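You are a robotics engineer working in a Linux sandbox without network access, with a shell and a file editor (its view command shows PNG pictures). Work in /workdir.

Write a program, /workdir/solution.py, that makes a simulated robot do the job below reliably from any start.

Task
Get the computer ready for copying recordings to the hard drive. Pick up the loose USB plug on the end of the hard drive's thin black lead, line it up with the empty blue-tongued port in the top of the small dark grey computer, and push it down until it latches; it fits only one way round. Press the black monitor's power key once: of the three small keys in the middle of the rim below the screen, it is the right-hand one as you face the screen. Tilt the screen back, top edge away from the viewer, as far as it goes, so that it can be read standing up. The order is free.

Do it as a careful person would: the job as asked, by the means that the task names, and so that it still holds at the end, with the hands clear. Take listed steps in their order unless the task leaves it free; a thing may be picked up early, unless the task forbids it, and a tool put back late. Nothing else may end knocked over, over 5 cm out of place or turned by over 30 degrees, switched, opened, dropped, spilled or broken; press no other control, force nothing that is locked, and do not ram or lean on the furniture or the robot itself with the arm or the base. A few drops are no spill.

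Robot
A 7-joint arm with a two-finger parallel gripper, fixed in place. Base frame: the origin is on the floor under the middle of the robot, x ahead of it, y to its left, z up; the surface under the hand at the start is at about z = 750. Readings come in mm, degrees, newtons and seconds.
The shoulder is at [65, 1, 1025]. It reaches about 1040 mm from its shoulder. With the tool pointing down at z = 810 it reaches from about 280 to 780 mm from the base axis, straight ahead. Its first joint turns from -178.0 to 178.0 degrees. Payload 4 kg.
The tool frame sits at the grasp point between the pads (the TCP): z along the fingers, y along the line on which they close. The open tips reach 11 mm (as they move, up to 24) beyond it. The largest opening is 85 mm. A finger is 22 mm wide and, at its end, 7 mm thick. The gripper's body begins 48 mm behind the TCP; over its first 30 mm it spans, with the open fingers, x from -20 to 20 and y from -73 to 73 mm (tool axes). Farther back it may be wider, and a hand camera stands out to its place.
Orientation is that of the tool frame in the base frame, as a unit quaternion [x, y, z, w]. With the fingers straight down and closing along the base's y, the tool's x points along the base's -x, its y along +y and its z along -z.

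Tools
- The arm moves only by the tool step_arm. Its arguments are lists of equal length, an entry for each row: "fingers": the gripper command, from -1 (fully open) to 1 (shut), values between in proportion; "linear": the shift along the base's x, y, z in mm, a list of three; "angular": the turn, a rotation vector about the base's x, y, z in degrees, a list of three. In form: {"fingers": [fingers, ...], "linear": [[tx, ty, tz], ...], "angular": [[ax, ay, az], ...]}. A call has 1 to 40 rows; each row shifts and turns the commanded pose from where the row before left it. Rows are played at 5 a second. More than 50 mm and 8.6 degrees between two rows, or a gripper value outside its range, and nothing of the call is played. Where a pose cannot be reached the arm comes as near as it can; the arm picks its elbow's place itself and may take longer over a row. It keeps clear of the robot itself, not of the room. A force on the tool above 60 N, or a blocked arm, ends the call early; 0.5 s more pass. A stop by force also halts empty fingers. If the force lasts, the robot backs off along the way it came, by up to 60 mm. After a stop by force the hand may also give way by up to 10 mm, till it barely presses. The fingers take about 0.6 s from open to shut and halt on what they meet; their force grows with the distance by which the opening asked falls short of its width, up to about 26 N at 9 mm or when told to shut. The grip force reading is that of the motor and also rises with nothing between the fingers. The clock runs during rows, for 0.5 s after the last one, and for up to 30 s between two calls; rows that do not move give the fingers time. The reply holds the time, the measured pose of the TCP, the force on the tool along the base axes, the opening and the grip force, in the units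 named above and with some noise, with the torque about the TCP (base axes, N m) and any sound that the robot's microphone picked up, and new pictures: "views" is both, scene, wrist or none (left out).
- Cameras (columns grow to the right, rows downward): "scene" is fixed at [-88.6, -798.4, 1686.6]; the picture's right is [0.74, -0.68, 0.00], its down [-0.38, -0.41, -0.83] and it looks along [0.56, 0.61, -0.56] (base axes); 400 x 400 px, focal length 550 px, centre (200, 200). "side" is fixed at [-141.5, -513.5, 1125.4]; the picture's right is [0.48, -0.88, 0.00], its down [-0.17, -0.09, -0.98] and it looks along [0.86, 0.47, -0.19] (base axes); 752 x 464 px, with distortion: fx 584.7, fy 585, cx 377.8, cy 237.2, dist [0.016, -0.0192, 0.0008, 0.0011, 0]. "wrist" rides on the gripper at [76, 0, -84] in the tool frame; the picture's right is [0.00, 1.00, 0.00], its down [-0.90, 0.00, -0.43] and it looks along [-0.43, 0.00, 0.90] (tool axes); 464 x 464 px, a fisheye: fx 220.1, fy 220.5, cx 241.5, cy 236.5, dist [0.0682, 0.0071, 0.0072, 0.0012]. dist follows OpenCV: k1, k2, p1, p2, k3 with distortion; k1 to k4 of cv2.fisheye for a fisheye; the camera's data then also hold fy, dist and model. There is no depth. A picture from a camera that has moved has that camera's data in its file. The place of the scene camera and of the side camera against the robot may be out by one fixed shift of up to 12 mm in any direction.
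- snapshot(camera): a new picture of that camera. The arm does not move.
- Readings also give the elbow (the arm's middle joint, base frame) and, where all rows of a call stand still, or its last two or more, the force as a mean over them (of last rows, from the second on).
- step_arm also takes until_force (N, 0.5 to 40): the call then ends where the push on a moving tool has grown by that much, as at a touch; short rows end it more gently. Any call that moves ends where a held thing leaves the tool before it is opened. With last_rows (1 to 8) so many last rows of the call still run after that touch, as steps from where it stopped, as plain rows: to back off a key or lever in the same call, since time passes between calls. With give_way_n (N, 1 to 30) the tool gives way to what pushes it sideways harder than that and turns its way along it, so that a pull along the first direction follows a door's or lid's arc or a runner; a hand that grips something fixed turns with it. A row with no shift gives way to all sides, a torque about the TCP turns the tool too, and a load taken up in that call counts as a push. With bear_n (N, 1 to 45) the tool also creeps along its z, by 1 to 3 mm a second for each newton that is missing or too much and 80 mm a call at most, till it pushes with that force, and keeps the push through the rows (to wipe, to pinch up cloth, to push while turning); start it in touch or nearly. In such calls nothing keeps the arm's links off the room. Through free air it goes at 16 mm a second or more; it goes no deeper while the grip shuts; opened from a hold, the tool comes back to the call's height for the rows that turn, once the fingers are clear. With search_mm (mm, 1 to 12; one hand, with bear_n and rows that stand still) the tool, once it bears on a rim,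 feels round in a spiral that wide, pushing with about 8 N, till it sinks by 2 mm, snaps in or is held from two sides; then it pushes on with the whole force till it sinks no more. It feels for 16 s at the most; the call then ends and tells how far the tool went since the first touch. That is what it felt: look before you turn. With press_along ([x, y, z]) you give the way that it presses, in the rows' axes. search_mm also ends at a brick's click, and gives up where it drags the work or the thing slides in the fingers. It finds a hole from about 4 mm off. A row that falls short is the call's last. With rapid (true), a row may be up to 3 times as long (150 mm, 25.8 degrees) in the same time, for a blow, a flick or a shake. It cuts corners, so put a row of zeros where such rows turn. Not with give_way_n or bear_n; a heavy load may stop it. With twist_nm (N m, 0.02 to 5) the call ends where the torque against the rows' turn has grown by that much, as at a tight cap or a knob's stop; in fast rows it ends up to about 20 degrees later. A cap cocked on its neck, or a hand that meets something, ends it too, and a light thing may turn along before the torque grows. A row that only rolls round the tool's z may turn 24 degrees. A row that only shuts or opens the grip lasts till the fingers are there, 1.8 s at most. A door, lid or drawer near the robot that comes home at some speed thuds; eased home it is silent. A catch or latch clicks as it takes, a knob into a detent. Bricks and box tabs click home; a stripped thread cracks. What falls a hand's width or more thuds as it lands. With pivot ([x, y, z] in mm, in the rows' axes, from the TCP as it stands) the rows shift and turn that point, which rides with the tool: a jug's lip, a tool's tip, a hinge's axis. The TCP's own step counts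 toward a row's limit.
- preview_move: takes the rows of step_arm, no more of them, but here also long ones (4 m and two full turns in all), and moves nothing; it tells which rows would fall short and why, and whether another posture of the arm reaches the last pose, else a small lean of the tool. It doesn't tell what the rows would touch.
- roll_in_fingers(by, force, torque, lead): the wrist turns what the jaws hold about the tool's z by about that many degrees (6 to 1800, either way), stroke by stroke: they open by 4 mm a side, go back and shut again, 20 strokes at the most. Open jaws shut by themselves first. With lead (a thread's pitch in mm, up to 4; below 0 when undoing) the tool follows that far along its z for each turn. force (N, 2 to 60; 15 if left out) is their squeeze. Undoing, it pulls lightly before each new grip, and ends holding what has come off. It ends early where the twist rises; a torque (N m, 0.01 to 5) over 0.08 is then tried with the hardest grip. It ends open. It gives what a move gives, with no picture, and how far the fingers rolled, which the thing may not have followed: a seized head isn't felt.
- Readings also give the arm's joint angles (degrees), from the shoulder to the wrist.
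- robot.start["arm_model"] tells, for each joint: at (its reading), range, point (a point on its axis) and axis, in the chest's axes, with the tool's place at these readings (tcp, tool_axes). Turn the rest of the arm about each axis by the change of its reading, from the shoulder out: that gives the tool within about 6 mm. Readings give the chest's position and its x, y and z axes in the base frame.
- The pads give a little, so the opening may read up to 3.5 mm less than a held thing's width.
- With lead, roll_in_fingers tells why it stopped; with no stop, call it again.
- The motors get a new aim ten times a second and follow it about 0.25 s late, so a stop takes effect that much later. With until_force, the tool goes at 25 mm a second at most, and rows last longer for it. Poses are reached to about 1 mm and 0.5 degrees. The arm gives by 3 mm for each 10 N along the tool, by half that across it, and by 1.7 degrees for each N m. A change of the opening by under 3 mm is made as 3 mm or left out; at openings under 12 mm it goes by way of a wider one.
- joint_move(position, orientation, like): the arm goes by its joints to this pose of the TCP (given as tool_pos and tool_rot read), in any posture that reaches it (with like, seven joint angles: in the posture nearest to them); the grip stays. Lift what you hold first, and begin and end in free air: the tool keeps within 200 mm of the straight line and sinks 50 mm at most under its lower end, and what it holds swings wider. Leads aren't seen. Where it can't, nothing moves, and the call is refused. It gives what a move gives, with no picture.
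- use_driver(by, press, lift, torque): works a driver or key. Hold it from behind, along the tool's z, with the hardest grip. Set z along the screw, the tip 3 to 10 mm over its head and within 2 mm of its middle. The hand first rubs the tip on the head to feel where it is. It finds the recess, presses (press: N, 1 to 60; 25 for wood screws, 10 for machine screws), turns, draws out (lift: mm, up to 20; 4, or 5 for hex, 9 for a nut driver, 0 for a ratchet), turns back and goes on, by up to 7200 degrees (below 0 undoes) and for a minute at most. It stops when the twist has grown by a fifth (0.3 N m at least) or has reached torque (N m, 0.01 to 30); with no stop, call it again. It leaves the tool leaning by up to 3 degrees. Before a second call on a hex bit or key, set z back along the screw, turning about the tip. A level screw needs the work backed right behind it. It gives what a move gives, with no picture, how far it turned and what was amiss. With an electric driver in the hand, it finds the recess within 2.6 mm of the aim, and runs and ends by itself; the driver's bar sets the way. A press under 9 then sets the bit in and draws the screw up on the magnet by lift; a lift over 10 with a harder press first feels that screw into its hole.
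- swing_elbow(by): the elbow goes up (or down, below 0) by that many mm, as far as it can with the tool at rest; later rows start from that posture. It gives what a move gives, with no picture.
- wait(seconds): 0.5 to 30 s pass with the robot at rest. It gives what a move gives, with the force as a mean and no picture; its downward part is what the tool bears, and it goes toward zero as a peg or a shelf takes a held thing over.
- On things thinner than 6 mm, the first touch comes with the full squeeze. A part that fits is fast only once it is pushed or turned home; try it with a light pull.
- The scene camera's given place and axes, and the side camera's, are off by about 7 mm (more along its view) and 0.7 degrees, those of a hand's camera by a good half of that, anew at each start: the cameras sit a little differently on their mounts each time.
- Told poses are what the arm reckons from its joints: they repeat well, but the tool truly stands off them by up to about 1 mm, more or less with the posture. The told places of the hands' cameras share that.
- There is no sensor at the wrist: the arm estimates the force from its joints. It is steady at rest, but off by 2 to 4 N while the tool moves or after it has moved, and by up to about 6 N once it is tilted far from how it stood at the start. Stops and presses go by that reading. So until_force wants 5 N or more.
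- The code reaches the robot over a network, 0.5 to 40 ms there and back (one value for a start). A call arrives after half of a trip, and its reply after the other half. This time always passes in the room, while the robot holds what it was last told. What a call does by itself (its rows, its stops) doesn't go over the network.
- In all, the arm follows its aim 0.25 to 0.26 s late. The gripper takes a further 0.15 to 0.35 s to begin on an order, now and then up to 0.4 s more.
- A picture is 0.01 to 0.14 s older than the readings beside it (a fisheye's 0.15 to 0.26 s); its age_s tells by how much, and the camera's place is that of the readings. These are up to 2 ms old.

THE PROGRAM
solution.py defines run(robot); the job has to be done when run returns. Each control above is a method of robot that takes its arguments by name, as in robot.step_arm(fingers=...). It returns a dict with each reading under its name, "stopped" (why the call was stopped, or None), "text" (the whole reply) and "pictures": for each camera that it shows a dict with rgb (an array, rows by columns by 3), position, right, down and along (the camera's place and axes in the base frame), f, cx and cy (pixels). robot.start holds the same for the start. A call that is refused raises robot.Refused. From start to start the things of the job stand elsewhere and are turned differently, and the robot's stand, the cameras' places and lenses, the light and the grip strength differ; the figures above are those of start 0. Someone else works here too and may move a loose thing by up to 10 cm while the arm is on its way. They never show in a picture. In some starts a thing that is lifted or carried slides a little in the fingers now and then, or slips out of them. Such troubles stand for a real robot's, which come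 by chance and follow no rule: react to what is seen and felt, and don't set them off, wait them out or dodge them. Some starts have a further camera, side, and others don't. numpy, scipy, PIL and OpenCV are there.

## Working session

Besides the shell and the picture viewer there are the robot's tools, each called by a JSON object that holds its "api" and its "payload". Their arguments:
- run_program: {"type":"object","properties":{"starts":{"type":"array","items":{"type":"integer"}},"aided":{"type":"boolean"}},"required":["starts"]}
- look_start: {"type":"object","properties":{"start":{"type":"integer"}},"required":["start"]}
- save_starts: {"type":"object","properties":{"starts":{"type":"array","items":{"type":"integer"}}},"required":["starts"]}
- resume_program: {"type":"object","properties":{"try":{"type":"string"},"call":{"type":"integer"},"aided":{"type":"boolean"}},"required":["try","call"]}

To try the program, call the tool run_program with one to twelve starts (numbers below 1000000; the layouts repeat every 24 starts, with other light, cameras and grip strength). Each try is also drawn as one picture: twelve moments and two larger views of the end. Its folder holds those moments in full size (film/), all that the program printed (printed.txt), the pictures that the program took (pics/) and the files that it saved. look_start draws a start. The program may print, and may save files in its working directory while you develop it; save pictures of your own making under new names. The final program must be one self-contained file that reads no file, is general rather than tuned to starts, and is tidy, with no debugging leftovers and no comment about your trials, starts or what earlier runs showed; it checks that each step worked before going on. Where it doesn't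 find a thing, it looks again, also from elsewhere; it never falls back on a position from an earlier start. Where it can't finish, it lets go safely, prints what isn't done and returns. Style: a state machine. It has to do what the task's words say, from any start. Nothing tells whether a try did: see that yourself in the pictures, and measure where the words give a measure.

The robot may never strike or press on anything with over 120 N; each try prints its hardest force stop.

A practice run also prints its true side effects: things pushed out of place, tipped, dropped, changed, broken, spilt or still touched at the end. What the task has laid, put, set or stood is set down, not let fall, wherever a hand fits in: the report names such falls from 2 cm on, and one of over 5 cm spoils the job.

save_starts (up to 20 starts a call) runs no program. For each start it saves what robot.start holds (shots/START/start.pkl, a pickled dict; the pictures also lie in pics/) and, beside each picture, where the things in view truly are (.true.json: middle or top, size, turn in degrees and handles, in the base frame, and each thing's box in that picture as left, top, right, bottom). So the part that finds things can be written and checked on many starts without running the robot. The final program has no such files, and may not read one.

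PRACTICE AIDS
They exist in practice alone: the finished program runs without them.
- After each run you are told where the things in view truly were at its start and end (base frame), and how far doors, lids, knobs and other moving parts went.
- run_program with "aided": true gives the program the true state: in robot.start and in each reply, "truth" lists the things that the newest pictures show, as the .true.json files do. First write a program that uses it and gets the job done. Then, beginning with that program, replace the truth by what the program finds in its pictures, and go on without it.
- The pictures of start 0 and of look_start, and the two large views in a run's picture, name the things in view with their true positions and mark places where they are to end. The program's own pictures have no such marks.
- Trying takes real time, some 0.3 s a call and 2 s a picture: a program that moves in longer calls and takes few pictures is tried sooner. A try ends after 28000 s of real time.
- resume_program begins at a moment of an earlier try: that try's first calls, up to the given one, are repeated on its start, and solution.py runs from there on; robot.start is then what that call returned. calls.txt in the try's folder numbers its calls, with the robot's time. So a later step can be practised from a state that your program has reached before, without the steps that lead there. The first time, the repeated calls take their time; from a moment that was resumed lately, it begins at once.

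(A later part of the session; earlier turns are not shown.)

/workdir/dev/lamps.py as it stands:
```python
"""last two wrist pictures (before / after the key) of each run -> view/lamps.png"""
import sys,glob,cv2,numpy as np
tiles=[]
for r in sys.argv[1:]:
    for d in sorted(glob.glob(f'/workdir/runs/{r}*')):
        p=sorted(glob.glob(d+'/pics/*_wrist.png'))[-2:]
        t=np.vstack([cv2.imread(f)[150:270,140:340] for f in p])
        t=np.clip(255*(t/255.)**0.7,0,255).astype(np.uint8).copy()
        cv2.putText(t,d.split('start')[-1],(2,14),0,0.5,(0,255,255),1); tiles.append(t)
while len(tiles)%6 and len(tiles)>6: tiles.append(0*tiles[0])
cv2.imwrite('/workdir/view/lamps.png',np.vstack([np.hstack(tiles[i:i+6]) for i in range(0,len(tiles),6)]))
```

{"api": "run_program", "payload": {"starts": [96588,96637,96686,96735,96784,96833,96882,96931,96980,97029,97078,97127], "aided": false}}

```text
start 96588: the program ran to its end; ended at 313 s after 169 calls; force stops 0; side effects: none; picture: runs/113_start96588/film.png
truly, at the start (base frame, mm): hard drive plug middle [236.0, -460.0, 757.0], turned -12.0 degrees; small computer middle [670.0, -479.0, 815.0], turned -123.0 degrees; monitor screen middle [249.0, -721.0, 962.0], turned to 0.0 degrees (shut -15.0, open 4.0); hard drive lead middle [398.0, -437.0, 753.0]
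truly, at the end (base frame, mm): hard drive plug middle [624.0, -420.0, 891.0], turned -122.0 degrees; small computer middle [670.0, -479.0, 815.0], turned -123.0 degrees; monitor screen middle [262.0, -725.0, 968.0], turned to -15.0 degrees (shut -15.0, open 4.0)
truly, parts that move: monitor screen turns from -15 (shut) to 4 (open) degrees: 0 at the start, -15 to 0.3 on the way, -15 at the end; computer power button slides from 0 (shut) to 2 (open) mm: -0 at the start, -0 to -0 on the way, -0 at the end; spruce ukulele c string tuning peg turns from 0 (shut) to 360 (open) degrees: -0 at the start, -0 to -0 on the way, -0 at the end; spruce ukulele g string tuning peg turns from 0 (shut) to 360 (open) degrees: -0 at the start, -0 to -0 on the way, -0 at the end; capo lever turns from 0 (shut) to -24 (open) degrees: 0 at the start, 0 to 0 on the way, 0 at the end; spruce ukulele a string tuning peg turns from 0 (shut) to 360 (open) degrees: 0 at the start, 0 to 0 on the way, 0 at the end; tuner display turns from -150 (shut) to 150 (open) degrees: -0 at the start, -0 to -0 on the way, -0 at the end; pliers handle turns from 0 (shut) to 62 (open) degrees: -0 at the start, -0 to -0 on the way, -0 at the end

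start 96637: the program ran to its end; ended at 314 s after 172 calls; force stops 0; side effects: none; picture: runs/113_start96637/film.png
truly, at the start (base frame, mm): hard drive plug middle [442.0, -159.0, 757.0], turned 33.0 degrees; small computer middle [923.0, 131.0, 815.0], turned -173.0 degrees; monitor power key middle [621.0, -348.0, 820.0], slid to -0.0 (shut 0.0, open 1.0); monitor screen middle [636.0, -334.0, 962.0], turned to 0.0 degrees (shut -15.0, open 4.0); hard drive lead middle [540.0, -27.0, 753.0]
truly, at the end (base frame, mm): hard drive plug middle [940.0, 203.0, 891.0], turned -173.0 degrees; small computer middle [923.0, 131.0, 815.0], turned -173.0 degrees; monitor power key middle [602.0, -360.0, 836.0], slid to -0.0 (shut 0.0, open 1.0); monitor screen middle [648.0, -328.0, 968.0], turned to -15.0 degrees (shut -15.0, open 4.0)
truly, parts that move: monitor power key slides from 0 (shut) to 1 (open) mm: -0 at the start, -0 to -0 on the way, -0 at the end; monitor screen turns from -15 (shut) to 4 (open) degrees: 0 at the start, -15 to 0.6 on the way, -15 at the end; tuner display turns from -150 (shut) to 150 (open) degrees: -0 at the start, -0 to -0 on the way, -0 at the end; computer power button slides from 0 (shut) to 2 (open) mm: -0 at the start, -0 to -0 on the way, -0 at the end; capo lever turns from 0 (shut) to -24 (open) degrees: 0 at the start, 0 to 0 on the way, 0 at the end; spruce ukulele c string tuning peg turns from 0 (shut) to 360 (open) degrees: -0 at the start, -0 to -0 on the way, -0 at the end; spruce ukulele g string tuning peg turns from 0 (shut) to 360 (open) degrees: -0 at the start, -0 to -0 on the way, -0 at the end; spruce ukulele e string tuning peg turns from 0 (shut) to 360 (open) degrees: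 0 at the start, 0 to 0 on the way, 0 at the end

start 96686: the program ran to its end; ended at 300 s after 170 calls; force stops 0; side effects: none; picture: runs/113_start96686/film.png
truly, at the start (base frame, mm): hard drive plug middle [442.0, -209.0, 757.0], turned 33.0 degrees; small computer middle [893.0, 60.0, 815.0], turned -177.0 degrees; monitor power key middle [621.0, -398.0, 820.0], slid to -0.0 (shut 0.0, open 1.0); monitor screen middle [636.0, -384.0, 962.0], turned to 0.0 degrees (shut -15.0, open 4.0); side cutting pliers middle [353.0, -329.0, 757.0], turned -90.0 degrees
truly, at the end (base frame, mm): hard drive plug middle [914.0, 131.0, 891.0], turned -178.0 degrees; small computer middle [893.0, 60.0, 815.0], turned -177.0 degrees; monitor power key middle [602.0, -410.0, 836.0], slid to -0.0 (shut 0.0, open 1.0); monitor screen middle [648.0, -377.0, 968.0], turned to -15.0 degrees (shut -15.0, open 4.0)
truly, parts that move: monitor power key slides from 0 (shut) to 1 (open) mm: -0 at the start, -0 to -0 on the way, -0 at the end; monitor screen turns from -15 (shut) to 4 (open) degrees: 0 at the start, -15 to 0.2 on the way, -15 at the end; computer power button slides from 0 (shut) to 2 (open) mm: -0 at the start, -0 to -0 on the way, -0 at the end; capo lever turns from 0 (shut) to -24 (open) degrees: 0 at the start, 0 to 0 on the way, 0 at the end; spruce ukulele c string tuning peg turns from 0 (shut) to 360 (open) degrees: -0 at the start, -0 to -0 on the way, -0 at the end; spruce ukulele g string tuning peg turns from 0 (shut) to 360 (open) degrees: -0 at the start, -0 to -0 on the way, -0 at the end; spruce ukulele e string tuning peg turns from 0 (shut) to 360 (open) degrees: 0 at the start, 0 to 0 on the way,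 0 at the end; spruce ukulele a string tuning peg turns from 0 (shut) to 360 (open) degrees: 0 at the start, 0 to 0 on the way, 0 at the end

start 96735: the program ran to its end; ended at 322 s after 179 calls; force stops 0; side effects: none; picture: runs/113_start96735/film.png
truly, at the start (base frame, mm): hard drive plug middle [442.0, -159.0, 757.0], turned 33.0 degrees; small computer middle [892.0, 75.0, 815.0], turned -100.0 degrees; monitor power key middle [621.0, -348.0, 820.0], slid to -0.0 (shut 0.0, open 1.0); monitor screen middle [636.0, -334.0, 962.0], turned to 0.0 degrees (shut -15.0, open 4.0); long white string offcut middle [283.0, -443.0, 755.0]; felt pick middle [251.0, -479.0, 754.0], turned -90.0 degrees; torn plain string sleeve middle [298.0, -419.0, 752.0], its own corners [[246.0, -384.0, 752.0], [258.0, -467.0, 752.0], [340.0, -471.0, 752.0], [343.0, -364.0, 752.0]], 100% lying open; long white string offcut middle [314.0, -342.0, 754.0]; mahogany ukulele g string middle [366.0, -566.0, 818.0], slid to 0.0 (shut 0.0, open 3.0); thin old black string middle [337.0, -438.0, 757.0]; medium old black string middle [307.0, -488.0, 753.0]; mahogany ukulele c string middle [376.0, -571.0, 818.0], slid to 0.0 (shut 0.0, open 3.0); peach-dot string sleeve middle [338.0, -448.0, 752.0], its own corners [[284.0, -407.0, 752.0], [299.0, -504.0, 752.0], [394.0, -490.0, 752.0], [377.0, -390.0, 752.0]], 100% lying open; long old black string middle [349.0, -465.0, 757.0]; opened string packet middle [366.0, -414.0, 755.0], turned -52.0 degrees; short old black string middle [331.0, -504.0, 755.0]
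truly, at the end (base frame, mm): hard drive plug middle [828.0, 112.0, 891.0], turned -99.0 degrees; small computer middle [892.0, 75.0, 815.0], turned -100.0 degrees; monitor power key middle [602.0, -360.0, 836.0], slid to -0.0 (shut 0.0, open 1.0); monitor screen middle [648.0, -327.0, 968.0], turned to -15.0 degrees (shut -15.0, open 4.0)
truly, parts that move: monitor power key slides from 0 (shut) to 1 (open) mm: -0 at the start, -0 to -0 on the way, -0 at the end; monitor screen turns from -15 (shut) to 4 (open) degrees: 0 at the start, -15 to 0.3 on the way, -15 at the end; mahogany ukulele g string slides from 0 (shut) to 3 (open) mm: 0 at the start, 0 to 0 on the way, 0 at the end; mahogany ukulele c string slides from 0 (shut) to 3 (open) mm: 0 at the start, 0 to 0 on the way, 0 at the end; computer power button slides from 0 (shut) to 2 (open) mm: -0 at the start, -0 to -0 on the way, -0 at the end; capo lever turns from 0 (shut) to -24 (open) degrees: 0 at the start, 0 to 0 on the way, 0 at the end; tuner display turns from -150 (shut) to 150 (open) degrees: -0 at the start, -0 to -0 on the way, -0 at the end; pliers handle turns from 0 (shut) to 62 (open) degrees: -0 at the start, -0 to -0 on the way, -0 at the end

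start 96784: the program ran to its end; ended at 309 s after 170 calls; force stops 0; side effects: none; picture: runs/113_start96784/film.png
truly, at the start (base frame, mm): hard drive plug middle [442.0, -159.0, 757.0], turned 33.0 degrees; small computer middle [896.0, 78.0, 815.0], turned -103.0 degrees; monitor power key middle [621.0, -348.0, 820.0], slid to -0.0 (shut 0.0, open 1.0); monitor screen middle [636.0, -334.0, 962.0], turned to 0.0 degrees (shut -15.0, open 4.0); side cutting pliers middle [352.0, -279.0, 757.0], turned -90.0 degrees; mahogany ukulele g string tuning peg middle [445.0, -349.0, 776.0], turned to -0.0 degrees (shut 0.0, open 360.0); torn plain string sleeve middle [298.0, -419.0, 752.0], its own corners [[246.0, -384.0, 752.0], [258.0, -467.0, 752.0], [340.0, -471.0, 752.0], [343.0, -364.0, 752.0]], 100% lying open; opened string packet middle [366.0, -414.0, 755.0], turned -52.0 degrees; tuner power button middle [500.0, -312.0, 795.0], slid to -0.0 (shut 0.0, open 1.0); thin old black string middle [337.0, -438.0, 757.0]; nail clipper lever middle [437.0, -393.0, 768.0], turned to -0.0 degrees (shut 0.0, open 28.0); pliers handle middle [433.0, -278.0, 758.0], turned to -0.0 degrees (shut 0.0, open 62.0); medium white string offcut middle [422.0, -297.0, 752.0]; mahogany ukulele c string tuning peg middle [460.0, -318.0, 768.0], turned to -0.0 degrees (shut 0.0, open 360.0); tuner display middle [516.0, -295.0, 800.0], turned to -0.0 degrees (shut -150.0, open 150.0); peach-dot string sleeve middle [338.0, -448.0, 752.0], its own corners [[284.0, -407.0, 752.0], [299.0, -504.0, 752.0], [394.0, -490.0, 752.0], [376.0, -390.0, 752.0]], 100% lying open
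truly, at the end (base frame, mm): hard drive plug middle [834.0, 119.0, 891.0], turned -103.0 degrees; small computer middle [896.0, 78.0, 815.0], turned -103.0 degrees; monitor power key middle [602.0, -360.0, 836.0], slid to -0.0 (shut 0.0, open 1.0); monitor screen middle [648.0, -328.0, 968.0], turned to -15.0 degrees (shut -15.0, open 4.0)
truly, parts that move: monitor power key slides from 0 (shut) to 1 (open) mm: -0 at the start, -0 to -0 on the way, -0 at the end; monitor screen turns from -15 (shut) to 4 (open) degrees: 0 at the start, -15 to 0.4 on the way, -15 at the end; mahogany ukulele g string tuning peg turns from 0 (shut) to 360 (open) degrees: -0 at the start, -0 to -0 on the way, -0 at the end; tuner power button slides from 0 (shut) to 1 (open) mm: -0 at the start, -0 to -0 on the way, -0 at the end; nail clipper lever turns from 0 (shut) to 28 (open) degrees: -0 at the start, -0 to -0 on the way, -0 at the end; pliers handle turns from 0 (shut) to 62 (open) degrees: -0 at the start, -0 to -0 on the way, -0 at the end; mahogany ukulele c string tuning peg turns from 0 (shut) to 360 (open) degrees: -0 at the start, -0 to -0 on the way, -0 at the end; tuner display turns from -150 (shut) to 150 (open) degrees: -0 at the start, -0 to -0 on the way, -0 at the end

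start 96833: the program ran to its end; ended at 351 s after 189 calls; force stops 0; side effects: none; picture: runs/113_start96833/film.png
truly, at the start (base frame, mm): hard drive plug middle [442.0, -159.0, 757.0], turned 33.0 degrees; small computer middle [898.0, 94.0, 815.0], turned -74.0 degrees; monitor power key middle [621.0, -348.0, 820.0], slid to -0.0 (shut 0.0, open 1.0); monitor screen middle [636.0, -334.0, 962.0], turned to 0.0 degrees (shut -15.0, open 4.0); tuner display middle [516.0, -295.0, 800.0], turned to -0.0 degrees (shut -150.0, open 150.0); tuner power button middle [500.0, -312.0, 795.0], slid to -0.0 (shut 0.0, open 1.0); monitor dimmer key middle [599.0, -312.0, 820.0], slid to -0.0 (shut 0.0, open 1.0); pliers handle middle [433.0, -278.0, 758.0], turned to -0.0 degrees (shut 0.0, open 62.0); clip tuner middle [513.0, -304.0, 774.0], turned -26.0 degrees; monitor brighter key middle [610.0, -330.0, 820.0], slid to -0.0 (shut 0.0, open 1.0); mahogany ukulele c string tuning peg middle [460.0, -318.0, 768.0], turned to -0.0 degrees (shut 0.0, open 360.0); side cutting pliers middle [352.0, -279.0, 757.0], turned -90.0 degrees; mahogany ukulele g string tuning peg middle [445.0, -349.0, 776.0], turned to -0.0 degrees (shut 0.0, open 360.0); medium white string offcut middle [422.0, -297.0, 752.0]; hard drive lead middle [540.0, -27.0, 753.0]; monitor middle [660.0, -320.0, 844.0], turned -59.0 degrees
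truly, at the end (base frame, mm): hard drive plug middle [824.0, 99.0, 892.0], turned -74.0 degrees; small computer middle [898.0, 94.0, 815.0], turned -74.0 degrees; monitor power key middle [602.0, -360.0, 836.0], slid to -0.0 (shut 0.0, open 1.0); monitor screen middle [648.0, -328.0, 968.0], turned to -15.0 degrees (shut -15.0, open 4.0)
truly, parts that move: monitor power key slides from 0 (shut) to 1 (open) mm: -0 at the start, -0 to -0 on the way, -0 at the end; monitor screen turns from -15 (shut) to 4 (open) degrees: 0 at the start, -15 to 0.2 on the way, -15 at the end; tuner display turns from -150 (shut) to 150 (open) degrees: -0 at the start, -0 to -0 on the way, -0 at the end; tuner power button slides from 0 (shut) to 1 (open) mm: -0 at the start, -0 to -0 on the way, -0 at the end; monitor dimmer key slides from 0 (shut) to 1 (open) mm: -0 at the start, -0 to -0 on the way, -0 at the end; pliers handle turns from 0 (shut) to 62 (open) degrees: -0 at the start, -0 to -0 on the way, -0 at the end; monitor brighter key slides from 0 (shut) to 1 (open) mm: -0 at the start, -0 to -0 on the way, -0 at the end; mahogany ukulele c string tuning peg turns from 0 (shut) to 360 (open) degrees: -0 at the start, -0 to -0 on the way, -0 at the end

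start 96882: the program ran to its end; ended at 328 s after 178 calls; force stops 0; side effects: none; picture: runs/113_start96882/film.png
truly, at the start (base frame, mm): hard drive plug middle [442.0, 41.0, 757.0], turned 33.0 degrees; small computer middle [810.0, 333.0, 815.0], turned -92.0 degrees; monitor screen middle [636.0, -134.0, 962.0], turned to 0.0 degrees (shut -15.0, open 4.0); mahogany ukulele a string middle [396.0, -381.0, 818.0], slid to 0.0 (shut 0.0, open 3.0); mahogany ukulele e string middle [386.0, -376.0, 818.0], slid to 0.0 (shut 0.0, open 3.0); mahogany ukulele c string middle [376.0, -371.0, 818.0], slid to 0.0 (shut 0.0, open 3.0); mahogany ukulele g string middle [366.0, -366.0, 818.0], slid to 0.0 (shut 0.0, open 3.0); green-dot string sleeve middle [434.0, -306.0, 752.0], its own corners [[422.0, -239.0, 752.0], [365.0, -320.0, 752.0], [447.0, -373.0, 752.0], [503.0, -294.0, 752.0]], 100% lying open; nail clipper lever middle [437.0, -193.0, 768.0], turned to -0.0 degrees (shut 0.0, open 28.0); long old black string middle [349.0, -265.0, 757.0]; mahogany ukulele g string tuning peg middle [445.0, -148.0, 776.0], turned to -0.0 degrees (shut 0.0, open 360.0); nail clipper middle [436.0, -187.0, 756.0], turned -80.0 degrees; short old black string middle [331.0, -304.0, 755.0]; opened string packet middle [366.0, -214.0, 755.0], turned -52.0 degrees; thin old black string middle [337.0, -238.0, 757.0]; thick old black string middle [327.0, -322.0, 753.0]
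truly, at the end (base frame, mm): hard drive plug middle [742.0, 360.0, 891.0], turned -91.0 degrees; small computer middle [810.0, 333.0, 815.0], turned -92.0 degrees; monitor screen middle [648.0, -127.0, 968.0], turned to -15.0 degrees (shut -15.0, open 4.0)
truly, parts that move: monitor screen turns from -15 (shut) to 4 (open) degrees: 0 at the start, -15 to 0.2 on the way, -15 at the end; mahogany ukulele a string slides from 0 (shut) to 3 (open) mm: 0 at the start, 0 to 0 on the way, 0 at the end; mahogany ukulele e string slides from 0 (shut) to 3 (open) mm: 0 at the start, 0 to 0 on the way, 0 at the end; mahogany ukulele c string slides from 0 (shut) to 3 (open) mm: 0 at the start, 0 to 0 on the way, 0 at the end; mahogany ukulele g string slides from 0 (shut) to 3 (open) mm: 0 at the start, 0 to 0 on the way, 0 at the end; nail clipper lever turns from 0 (shut) to 28 (open) degrees: -0 at the start, -0 to -0 on the way, -0 at the end; mahogany ukulele g string tuning peg turns from 0 (shut) to 360 (open) degrees: -0 at the start, -0 to -0 on the way, -0 at the end; tuner display turns from -150 (shut) to 150 (open) degrees: -0 at the start, -0 to -0 on the way, -0 at the end

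start 96931: the program ran to its end; ended at 288 s after 166 calls; force stops 0; side effects: none; picture: runs/113_start96931/film.png
truly, at the start (base frame, mm): hard drive plug middle [442.0, -159.0, 757.0], turned 33.0 degrees; small computer middle [917.0, 131.0, 815.0], turned 172.0 degrees; monitor power key middle [621.0, -348.0, 820.0], slid to -0.0 (shut 0.0, open 1.0); monitor screen middle [636.0, -334.0, 962.0], turned to 0.0 degrees (shut -15.0, open 4.0); tuner display middle [516.0, -295.0, 800.0], turned to -0.0 degrees (shut -150.0, open 150.0); side cutting pliers middle [352.0, -279.0, 757.0], turned -90.0 degrees; mahogany ukulele g string tuning peg middle [445.0, -349.0, 776.0], turned to -0.0 degrees (shut 0.0, open 360.0); mahogany ukulele c string tuning peg middle [460.0, -318.0, 768.0], turned to -0.0 degrees (shut 0.0, open 360.0); pliers handle middle [433.0, -278.0, 758.0], turned to -0.0 degrees (shut 0.0, open 62.0)
truly, at the end (base frame, mm): hard drive plug middle [951.0, 197.0, 891.0], turned 171.0 degrees; small computer middle [917.0, 131.0, 815.0], turned 172.0 degrees; monitor power key middle [602.0, -360.0, 836.0], slid to -0.0 (shut 0.0, open 1.0); monitor screen middle [648.0, -328.0, 968.0], turned to -15.0 degrees (shut -15.0, open 4.0)
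truly, parts that move: monitor power key slides from 0 (shut) to 1 (open) mm: -0 at the start, -0 to -0 on the way, -0 at the end; monitor screen turns from -15 (shut) to 4 (open) degrees: 0 at the start, -15 to 0.4 on the way, -15 at the end; tuner display turns from -150 (shut) to 150 (open) degrees: -0 at the start, -0 to -0 on the way, -0 at the end; mahogany ukulele g string tuning peg turns from 0 (shut) to 360 (open) degrees: -0 at the start, -0 to -0 on the way, -0 at the end; mahogany ukulele c string tuning peg turns from 0 (shut) to 360 (open) degrees: -0 at the start, -0 to -0 on the way, -0 at the end; pliers handle turns from 0 (shut) to 62 (open) degrees: -0 at the start, -0 to -0 on the way, -0 at the end; computer power button slides from 0 (shut) to 2 (open) mm: -0 at the start, -0 to -0 on the way, -0 at the end; capo lever turns from 0 (shut) to -24 (open) degrees: 0 at the start, 0 to 0 on the way, 0 at the end

start 96980: the program ran to its end; ended at 316 s after 171 calls; force stops 0; side effects: none; picture: runs/113_start96980/film.png
truly, at the start (base frame, mm): hard drive plug middle [442.0, -159.0, 757.0], turned 33.0 degrees; small computer middle [916.0, 160.0, 815.0], turned -165.0 degrees; monitor power key middle [621.0, -348.0, 820.0], slid to -0.0 (shut 0.0, open 1.0); monitor screen middle [636.0, -334.0, 962.0], turned to 0.0 degrees (shut -15.0, open 4.0)
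truly, at the end (base frame, mm): hard drive plug middle [924.0, 234.0, 892.0], turned -166.0 degrees; small computer middle [916.0, 160.0, 815.0], turned -165.0 degrees; monitor power key middle [602.0, -360.0, 836.0], slid to -0.0 (shut 0.0, open 1.0); monitor screen middle [648.0, -328.0, 968.0], turned to -15.0 degrees (shut -15.0, open 4.0)
truly, parts that move: monitor power key slides from 0 (shut) to 1 (open) mm: -0 at the start, -0 to -0 on the way, -0 at the end; monitor screen turns from -15 (shut) to 4 (open) degrees: 0 at the start, -15 to 0.3 on the way, -15 at the end; computer power button slides from 0 (shut) to 2 (open) mm: -0 at the start, -0 to -0 on the way, -0 at the end; capo lever turns from 0 (shut) to -24 (open) degrees: 0 at the start, 0 to 0 on the way, 0 at the end; spruce ukulele e string tuning peg turns from 0 (shut) to 360 (open) degrees: 0 at the start, 0 to 0 on the way, 0 at the end; spruce ukulele a string tuning peg turns from 0 (shut) to 360 (open) degrees: 0 at the start, 0 to 0 on the way, 0 at the end; tuner display turns from -150 (shut) to 150 (open) degrees: -0 at the start, -0 to -0 on the way, -0 at the end; monitor dimmer key slides from 0 (shut) to 1 (open) mm: -0 at the start, -0 to -0 on the way, -0 at the end

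start 97029: the program ran to its end; ended at 303 s after 166 calls; force stops 0; side effects: none; picture: runs/113_start97029/film.png
truly, at the start (base frame, mm): hard drive plug middle [442.0, -209.0, 757.0], turned 33.0 degrees; small computer middle [905.0, 158.0, 815.0], turned -95.0 degrees; monitor power key middle [621.0, -398.0, 820.0], slid to -0.0 (shut 0.0, open 1.0); monitor screen middle [636.0, -384.0, 962.0], turned to 0.0 degrees (shut -15.0, open 4.0); tuner display middle [516.0, -345.0, 800.0], turned to -0.0 degrees (shut -150.0, open 150.0); tuner power button middle [500.0, -362.0, 795.0], slid to -0.0 (shut 0.0, open 1.0); monitor dimmer key middle [599.0, -362.0, 820.0], slid to -0.0 (shut 0.0, open 1.0); monitor brighter key middle [610.0, -380.0, 820.0], slid to -0.0 (shut 0.0, open 1.0); clip tuner middle [513.0, -354.0, 774.0], turned -26.0 degrees; mahogany ukulele g string tuning peg middle [445.0, -398.0, 776.0], turned to -0.0 degrees (shut 0.0, open 360.0); mahogany ukulele c string tuning peg middle [460.0, -368.0, 768.0], turned to -0.0 degrees (shut 0.0, open 360.0); pliers handle middle [433.0, -328.0, 758.0], turned to -0.0 degrees (shut 0.0, open 62.0); medium white string offcut middle [422.0, -347.0, 752.0]; mahogany ukulele a string tuning peg middle [521.0, -436.0, 776.0], turned to -0.0 degrees (shut 0.0, open 360.0); nail clipper lever middle [437.0, -443.0, 768.0], turned to -0.0 degrees (shut 0.0, open 28.0); side cutting pliers middle [353.0, -329.0, 757.0], turned -90.0 degrees
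truly, at the end (base frame, mm): hard drive plug middle [838.0, 189.0, 891.0], turned -95.0 degrees; small computer middle [905.0, 158.0, 815.0], turned -95.0 degrees; monitor power key middle [588.0, -351.0, 835.0], slid to -0.0 (shut 0.0, open 1.0); monitor screen middle [642.0, -335.0, 968.0], turned to -14.4 degrees (shut -15.0, open 4.0)
truly, parts that move: monitor power key slides from 0 (shut) to 1 (open) mm: -0 at the start, -0 to -0 on the way, -0 at the end; monitor screen turns from -15 (shut) to 4 (open) degrees: 0 at the start, -14.4 to 0 on the way, -14.4 at the end; tuner display turns from -150 (shut) to 150 (open) degrees: -0 at the start, -0 to -0 on the way, -0 at the end; tuner power button slides from 0 (shut) to 1 (open) mm: -0 at the start, -0 to -0 on the way, -0 at the end; monitor dimmer key slides from 0 (shut) to 1 (open) mm: -0 at the start, -0 to -0 on the way, -0 at the end; monitor brighter key slides from 0 (shut) to 1 (open) mm: -0 at the start, -0 to -0 on the way, -0 at the end; mahogany ukulele g string tuning peg turns from 0 (shut) to 360 (open) degrees: -0 at the start, -0 to -0 on the way, -0 at the end; mahogany ukulele c string tuning peg turns from 0 (shut) to 360 (open) degrees: -0 at the start, -0 to -0 on the way, -0 at the end

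start 97078: the program ran to its end; ended at 332 s after 175 calls; force stops 0; side effects: none; picture: runs/113_start97078/film.png
truly, at the start (base frame, mm): hard drive plug middle [442.0, -159.0, 757.0], turned 33.0 degrees; small computer middle [775.0, 121.0, 815.0], turned -88.0 degrees; monitor screen middle [636.0, -334.0, 962.0], turned to 0.0 degrees (shut -15.0, open 4.0); side cutting pliers middle [352.0, -279.0, 757.0], turned -90.0 degrees; long white string offcut middle [314.0, -342.0, 754.0]; mahogany ukulele g string tuning peg middle [445.0, -349.0, 776.0], turned to -0.0 degrees (shut 0.0, open 360.0); torn plain string sleeve middle [298.0, -419.0, 752.0], its own corners [[246.0, -384.0, 752.0], [258.0, -467.0, 752.0], [340.0, -471.0, 752.0], [343.0, -364.0, 752.0]], 100% lying open; pliers handle middle [433.0, -278.0, 758.0], turned to -0.0 degrees (shut 0.0, open 62.0); long white string offcut middle [282.0, -443.0, 755.0]; medium white string offcut middle [422.0, -297.0, 752.0]; opened string packet middle [366.0, -414.0, 755.0], turned -52.0 degrees; thin old black string middle [337.0, -438.0, 757.0]; tuner display middle [516.0, -295.0, 800.0], turned to -0.0 degrees (shut -150.0, open 150.0); mahogany ukulele c string tuning peg middle [460.0, -318.0, 768.0], turned to -0.0 degrees (shut 0.0, open 360.0)
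truly, at the end (base frame, mm): hard drive plug middle [704.0, 143.0, 891.0], turned -88.0 degrees; small computer middle [775.0, 121.0, 815.0], turned -88.0 degrees; monitor screen middle [648.0, -328.0, 968.0], turned to -15.0 degrees (shut -15.0, open 4.0)
truly, parts that move: monitor screen turns from -15 (shut) to 4 (open) degrees: 0 at the start, -15 to 0.2 on the way, -15 at the end; mahogany ukulele g string tuning peg turns from 0 (shut) to 360 (open) degrees: -0 at the start, -0 to -0 on the way, -0 at the end; pliers handle turns from 0 (shut) to 62 (open) degrees: -0 at the start, -0 to -0 on the way, -0 at the end; tuner display turns from -150 (shut) to 150 (open) degrees: -0 at the start, -0 to -0 on the way, -0 at the end; mahogany ukulele c string tuning peg turns from 0 (shut) to 360 (open) degrees: -0 at the start, -0 to -0 on the way, -0 at the end; computer power button slides from 0 (shut) to 2 (open) mm: -0 at the start, -0 to -0 on the way, -0 at the end; capo lever turns from 0 (shut) to -24 (open) degrees: 0 at the start, 0 to 0 on the way, 0 at the end; spruce ukulele c string tuning peg turns from 0 (shut) to 360 (open) degrees: -0 at the start, -0 to -0 on the way, -0 at the end

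start 97127: the program ran to its end; ended at 310 s after 171 calls; force stops 0; side effects: none; picture: runs/113_start97127/film.png
truly, at the start (base frame, mm): hard drive plug middle [200.0, -495.0, 757.0], turned -12.0 degrees; small computer middle [688.0, -568.0, 815.0], turned -141.0 degrees; monitor power key middle [193.0, -756.0, 820.0], slid to -0.0 (shut 0.0, open 1.0); monitor screen middle [214.0, -757.0, 962.0], turned to 0.0 degrees (shut -15.0, open 4.0); side cutting pliers middle [52.0, -517.0, 757.0], turned -135.0 degrees; long white string offcut middle [-20.0, -534.0, 754.0]
truly, at the end (base frame, mm): hard drive plug middle [664.0, -497.0, 891.0], turned -141.0 degrees; small computer middle [688.0, -568.0, 815.0], turned -141.0 degrees; monitor power key middle [171.0, -751.0, 836.0], slid to -0.0 (shut 0.0, open 1.0); monitor screen middle [227.0, -761.0, 968.0], turned to -15.0 degrees (shut -15.0, open 4.0)
truly, parts that move: monitor power key slides from 0 (shut) to 1 (open) mm: -0 at the start, -0 to -0 on the way, -0 at the end; monitor screen turns from -15 (shut) to 4 (open) degrees: 0 at the start, -15 to 0.2 on the way, -15 at the end; computer power button slides from 0 (shut) to 2 (open) mm: -0 at the start, -0 to -0 on the way, -0 at the end; capo lever turns from 0 (shut) to -24 (open) degrees: 0 at the start, 0 to 0 on the way, 0 at the end; spruce ukulele c string tuning peg turns from 0 (shut) to 360 (open) degrees: -0 at the start, -0 to -0 on the way, -0 at the end; spruce ukulele g string tuning peg turns from 0 (shut) to 360 (open) degrees: -0 at the start, -0 to -0 on the way, -0 at the end; spruce ukulele e string tuning peg turns from 0 (shut) to 360 (open) degrees: 0 at the start, 0 to 0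 on the way, 0 at the end; spruce ukulele a string tuning peg turns from 0 (shut) to 360 (open) degrees: 0 at the start, 0 to 0 on the way, 0 at the end
```

```bash
cd /workdir && python3 dev/lamps.py 113; ls runs/113_start97029; cat runs/113_start97029/calls.txt | tail -80
```

```text
calls.txt
film
film.png
pics
printed.txt
solution.py
87 174.4 s step_arm
88 175.6 s step_arm
89 176.7 s step_arm
90 177.8 s step_arm
91 179.0 s step_arm
92 180.1 s step_arm
93 181.2 s step_arm
94 182.4 s step_arm
95 183.5 s step_arm
96 184.6 s step_arm
97 186.6 s step_arm
98 188.2 s step_arm
99 189.0 s step_arm
100 189.9 s step_arm
101 192.0 s step_arm
102 193.2 s step_arm
103 195.0 s joint_move
104 198.4 s joint_move
105 201.8 s joint_move
106 202.9 s step_arm
107 205.2 s joint_move
108 206.4 s step_arm
109 209.7 s joint_move
110 212.7 s joint_move
111 213.8 s step_arm
112 214.9 s step_arm
113 217.3 s step_arm
114 219.0 s step_arm
115 220.3 s step_arm
116 221.7 s step_arm
117 223.0 s step_arm
118 224.3 s step_arm
119 225.7 s step_arm
120 227.0 s step_arm
121 228.3 s step_arm
122 229.7 s step_arm
123 231.0 s step_arm
124 232.3 s step_arm
125 233.7 s step_arm
126 235.0 s step_arm
127 236.1 s step_arm
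128 237.3 s step_arm
129 238.4 s step_arm
130 239.5 s step_arm
131 241.1 s step_arm
132 243.4 s step_arm
133 244.5 s step_arm
134 246.1 s step_arm
135 247.0 s step_arm
136 248.5 s step_arm
137 251.6 s joint_move
138 254.6 s joint_move
139 257.6 s joint_move
140 259.9 s step_arm
141 261.2 s step_arm
142 262.3 s step_arm
143 263.9 s step_arm
144 265.4 s step_arm
145 266.9 s step_arm
146 268.5 s step_arm
147 270.0 s step_arm
148 271.5 s step_arm
149 273.1 s step_arm
150 274.6 s step_arm
151 276.1 s step_arm
152 277.7 s step_arm
153 279.2 s step_arm
154 280.7 s step_arm
155 282.3 s step_arm
156 283.8 s step_arm
157 285.3 s step_arm
158 286.9 s step_arm
159 288.4 s step_arm
160 289.9 s step_arm
161 293.2 s step_arm
162 294.8 s step_arm
163 295.7 s step_arm
164 298.1 s step_arm
165 300.8 s joint_move
166 303.4 s joint_move
```

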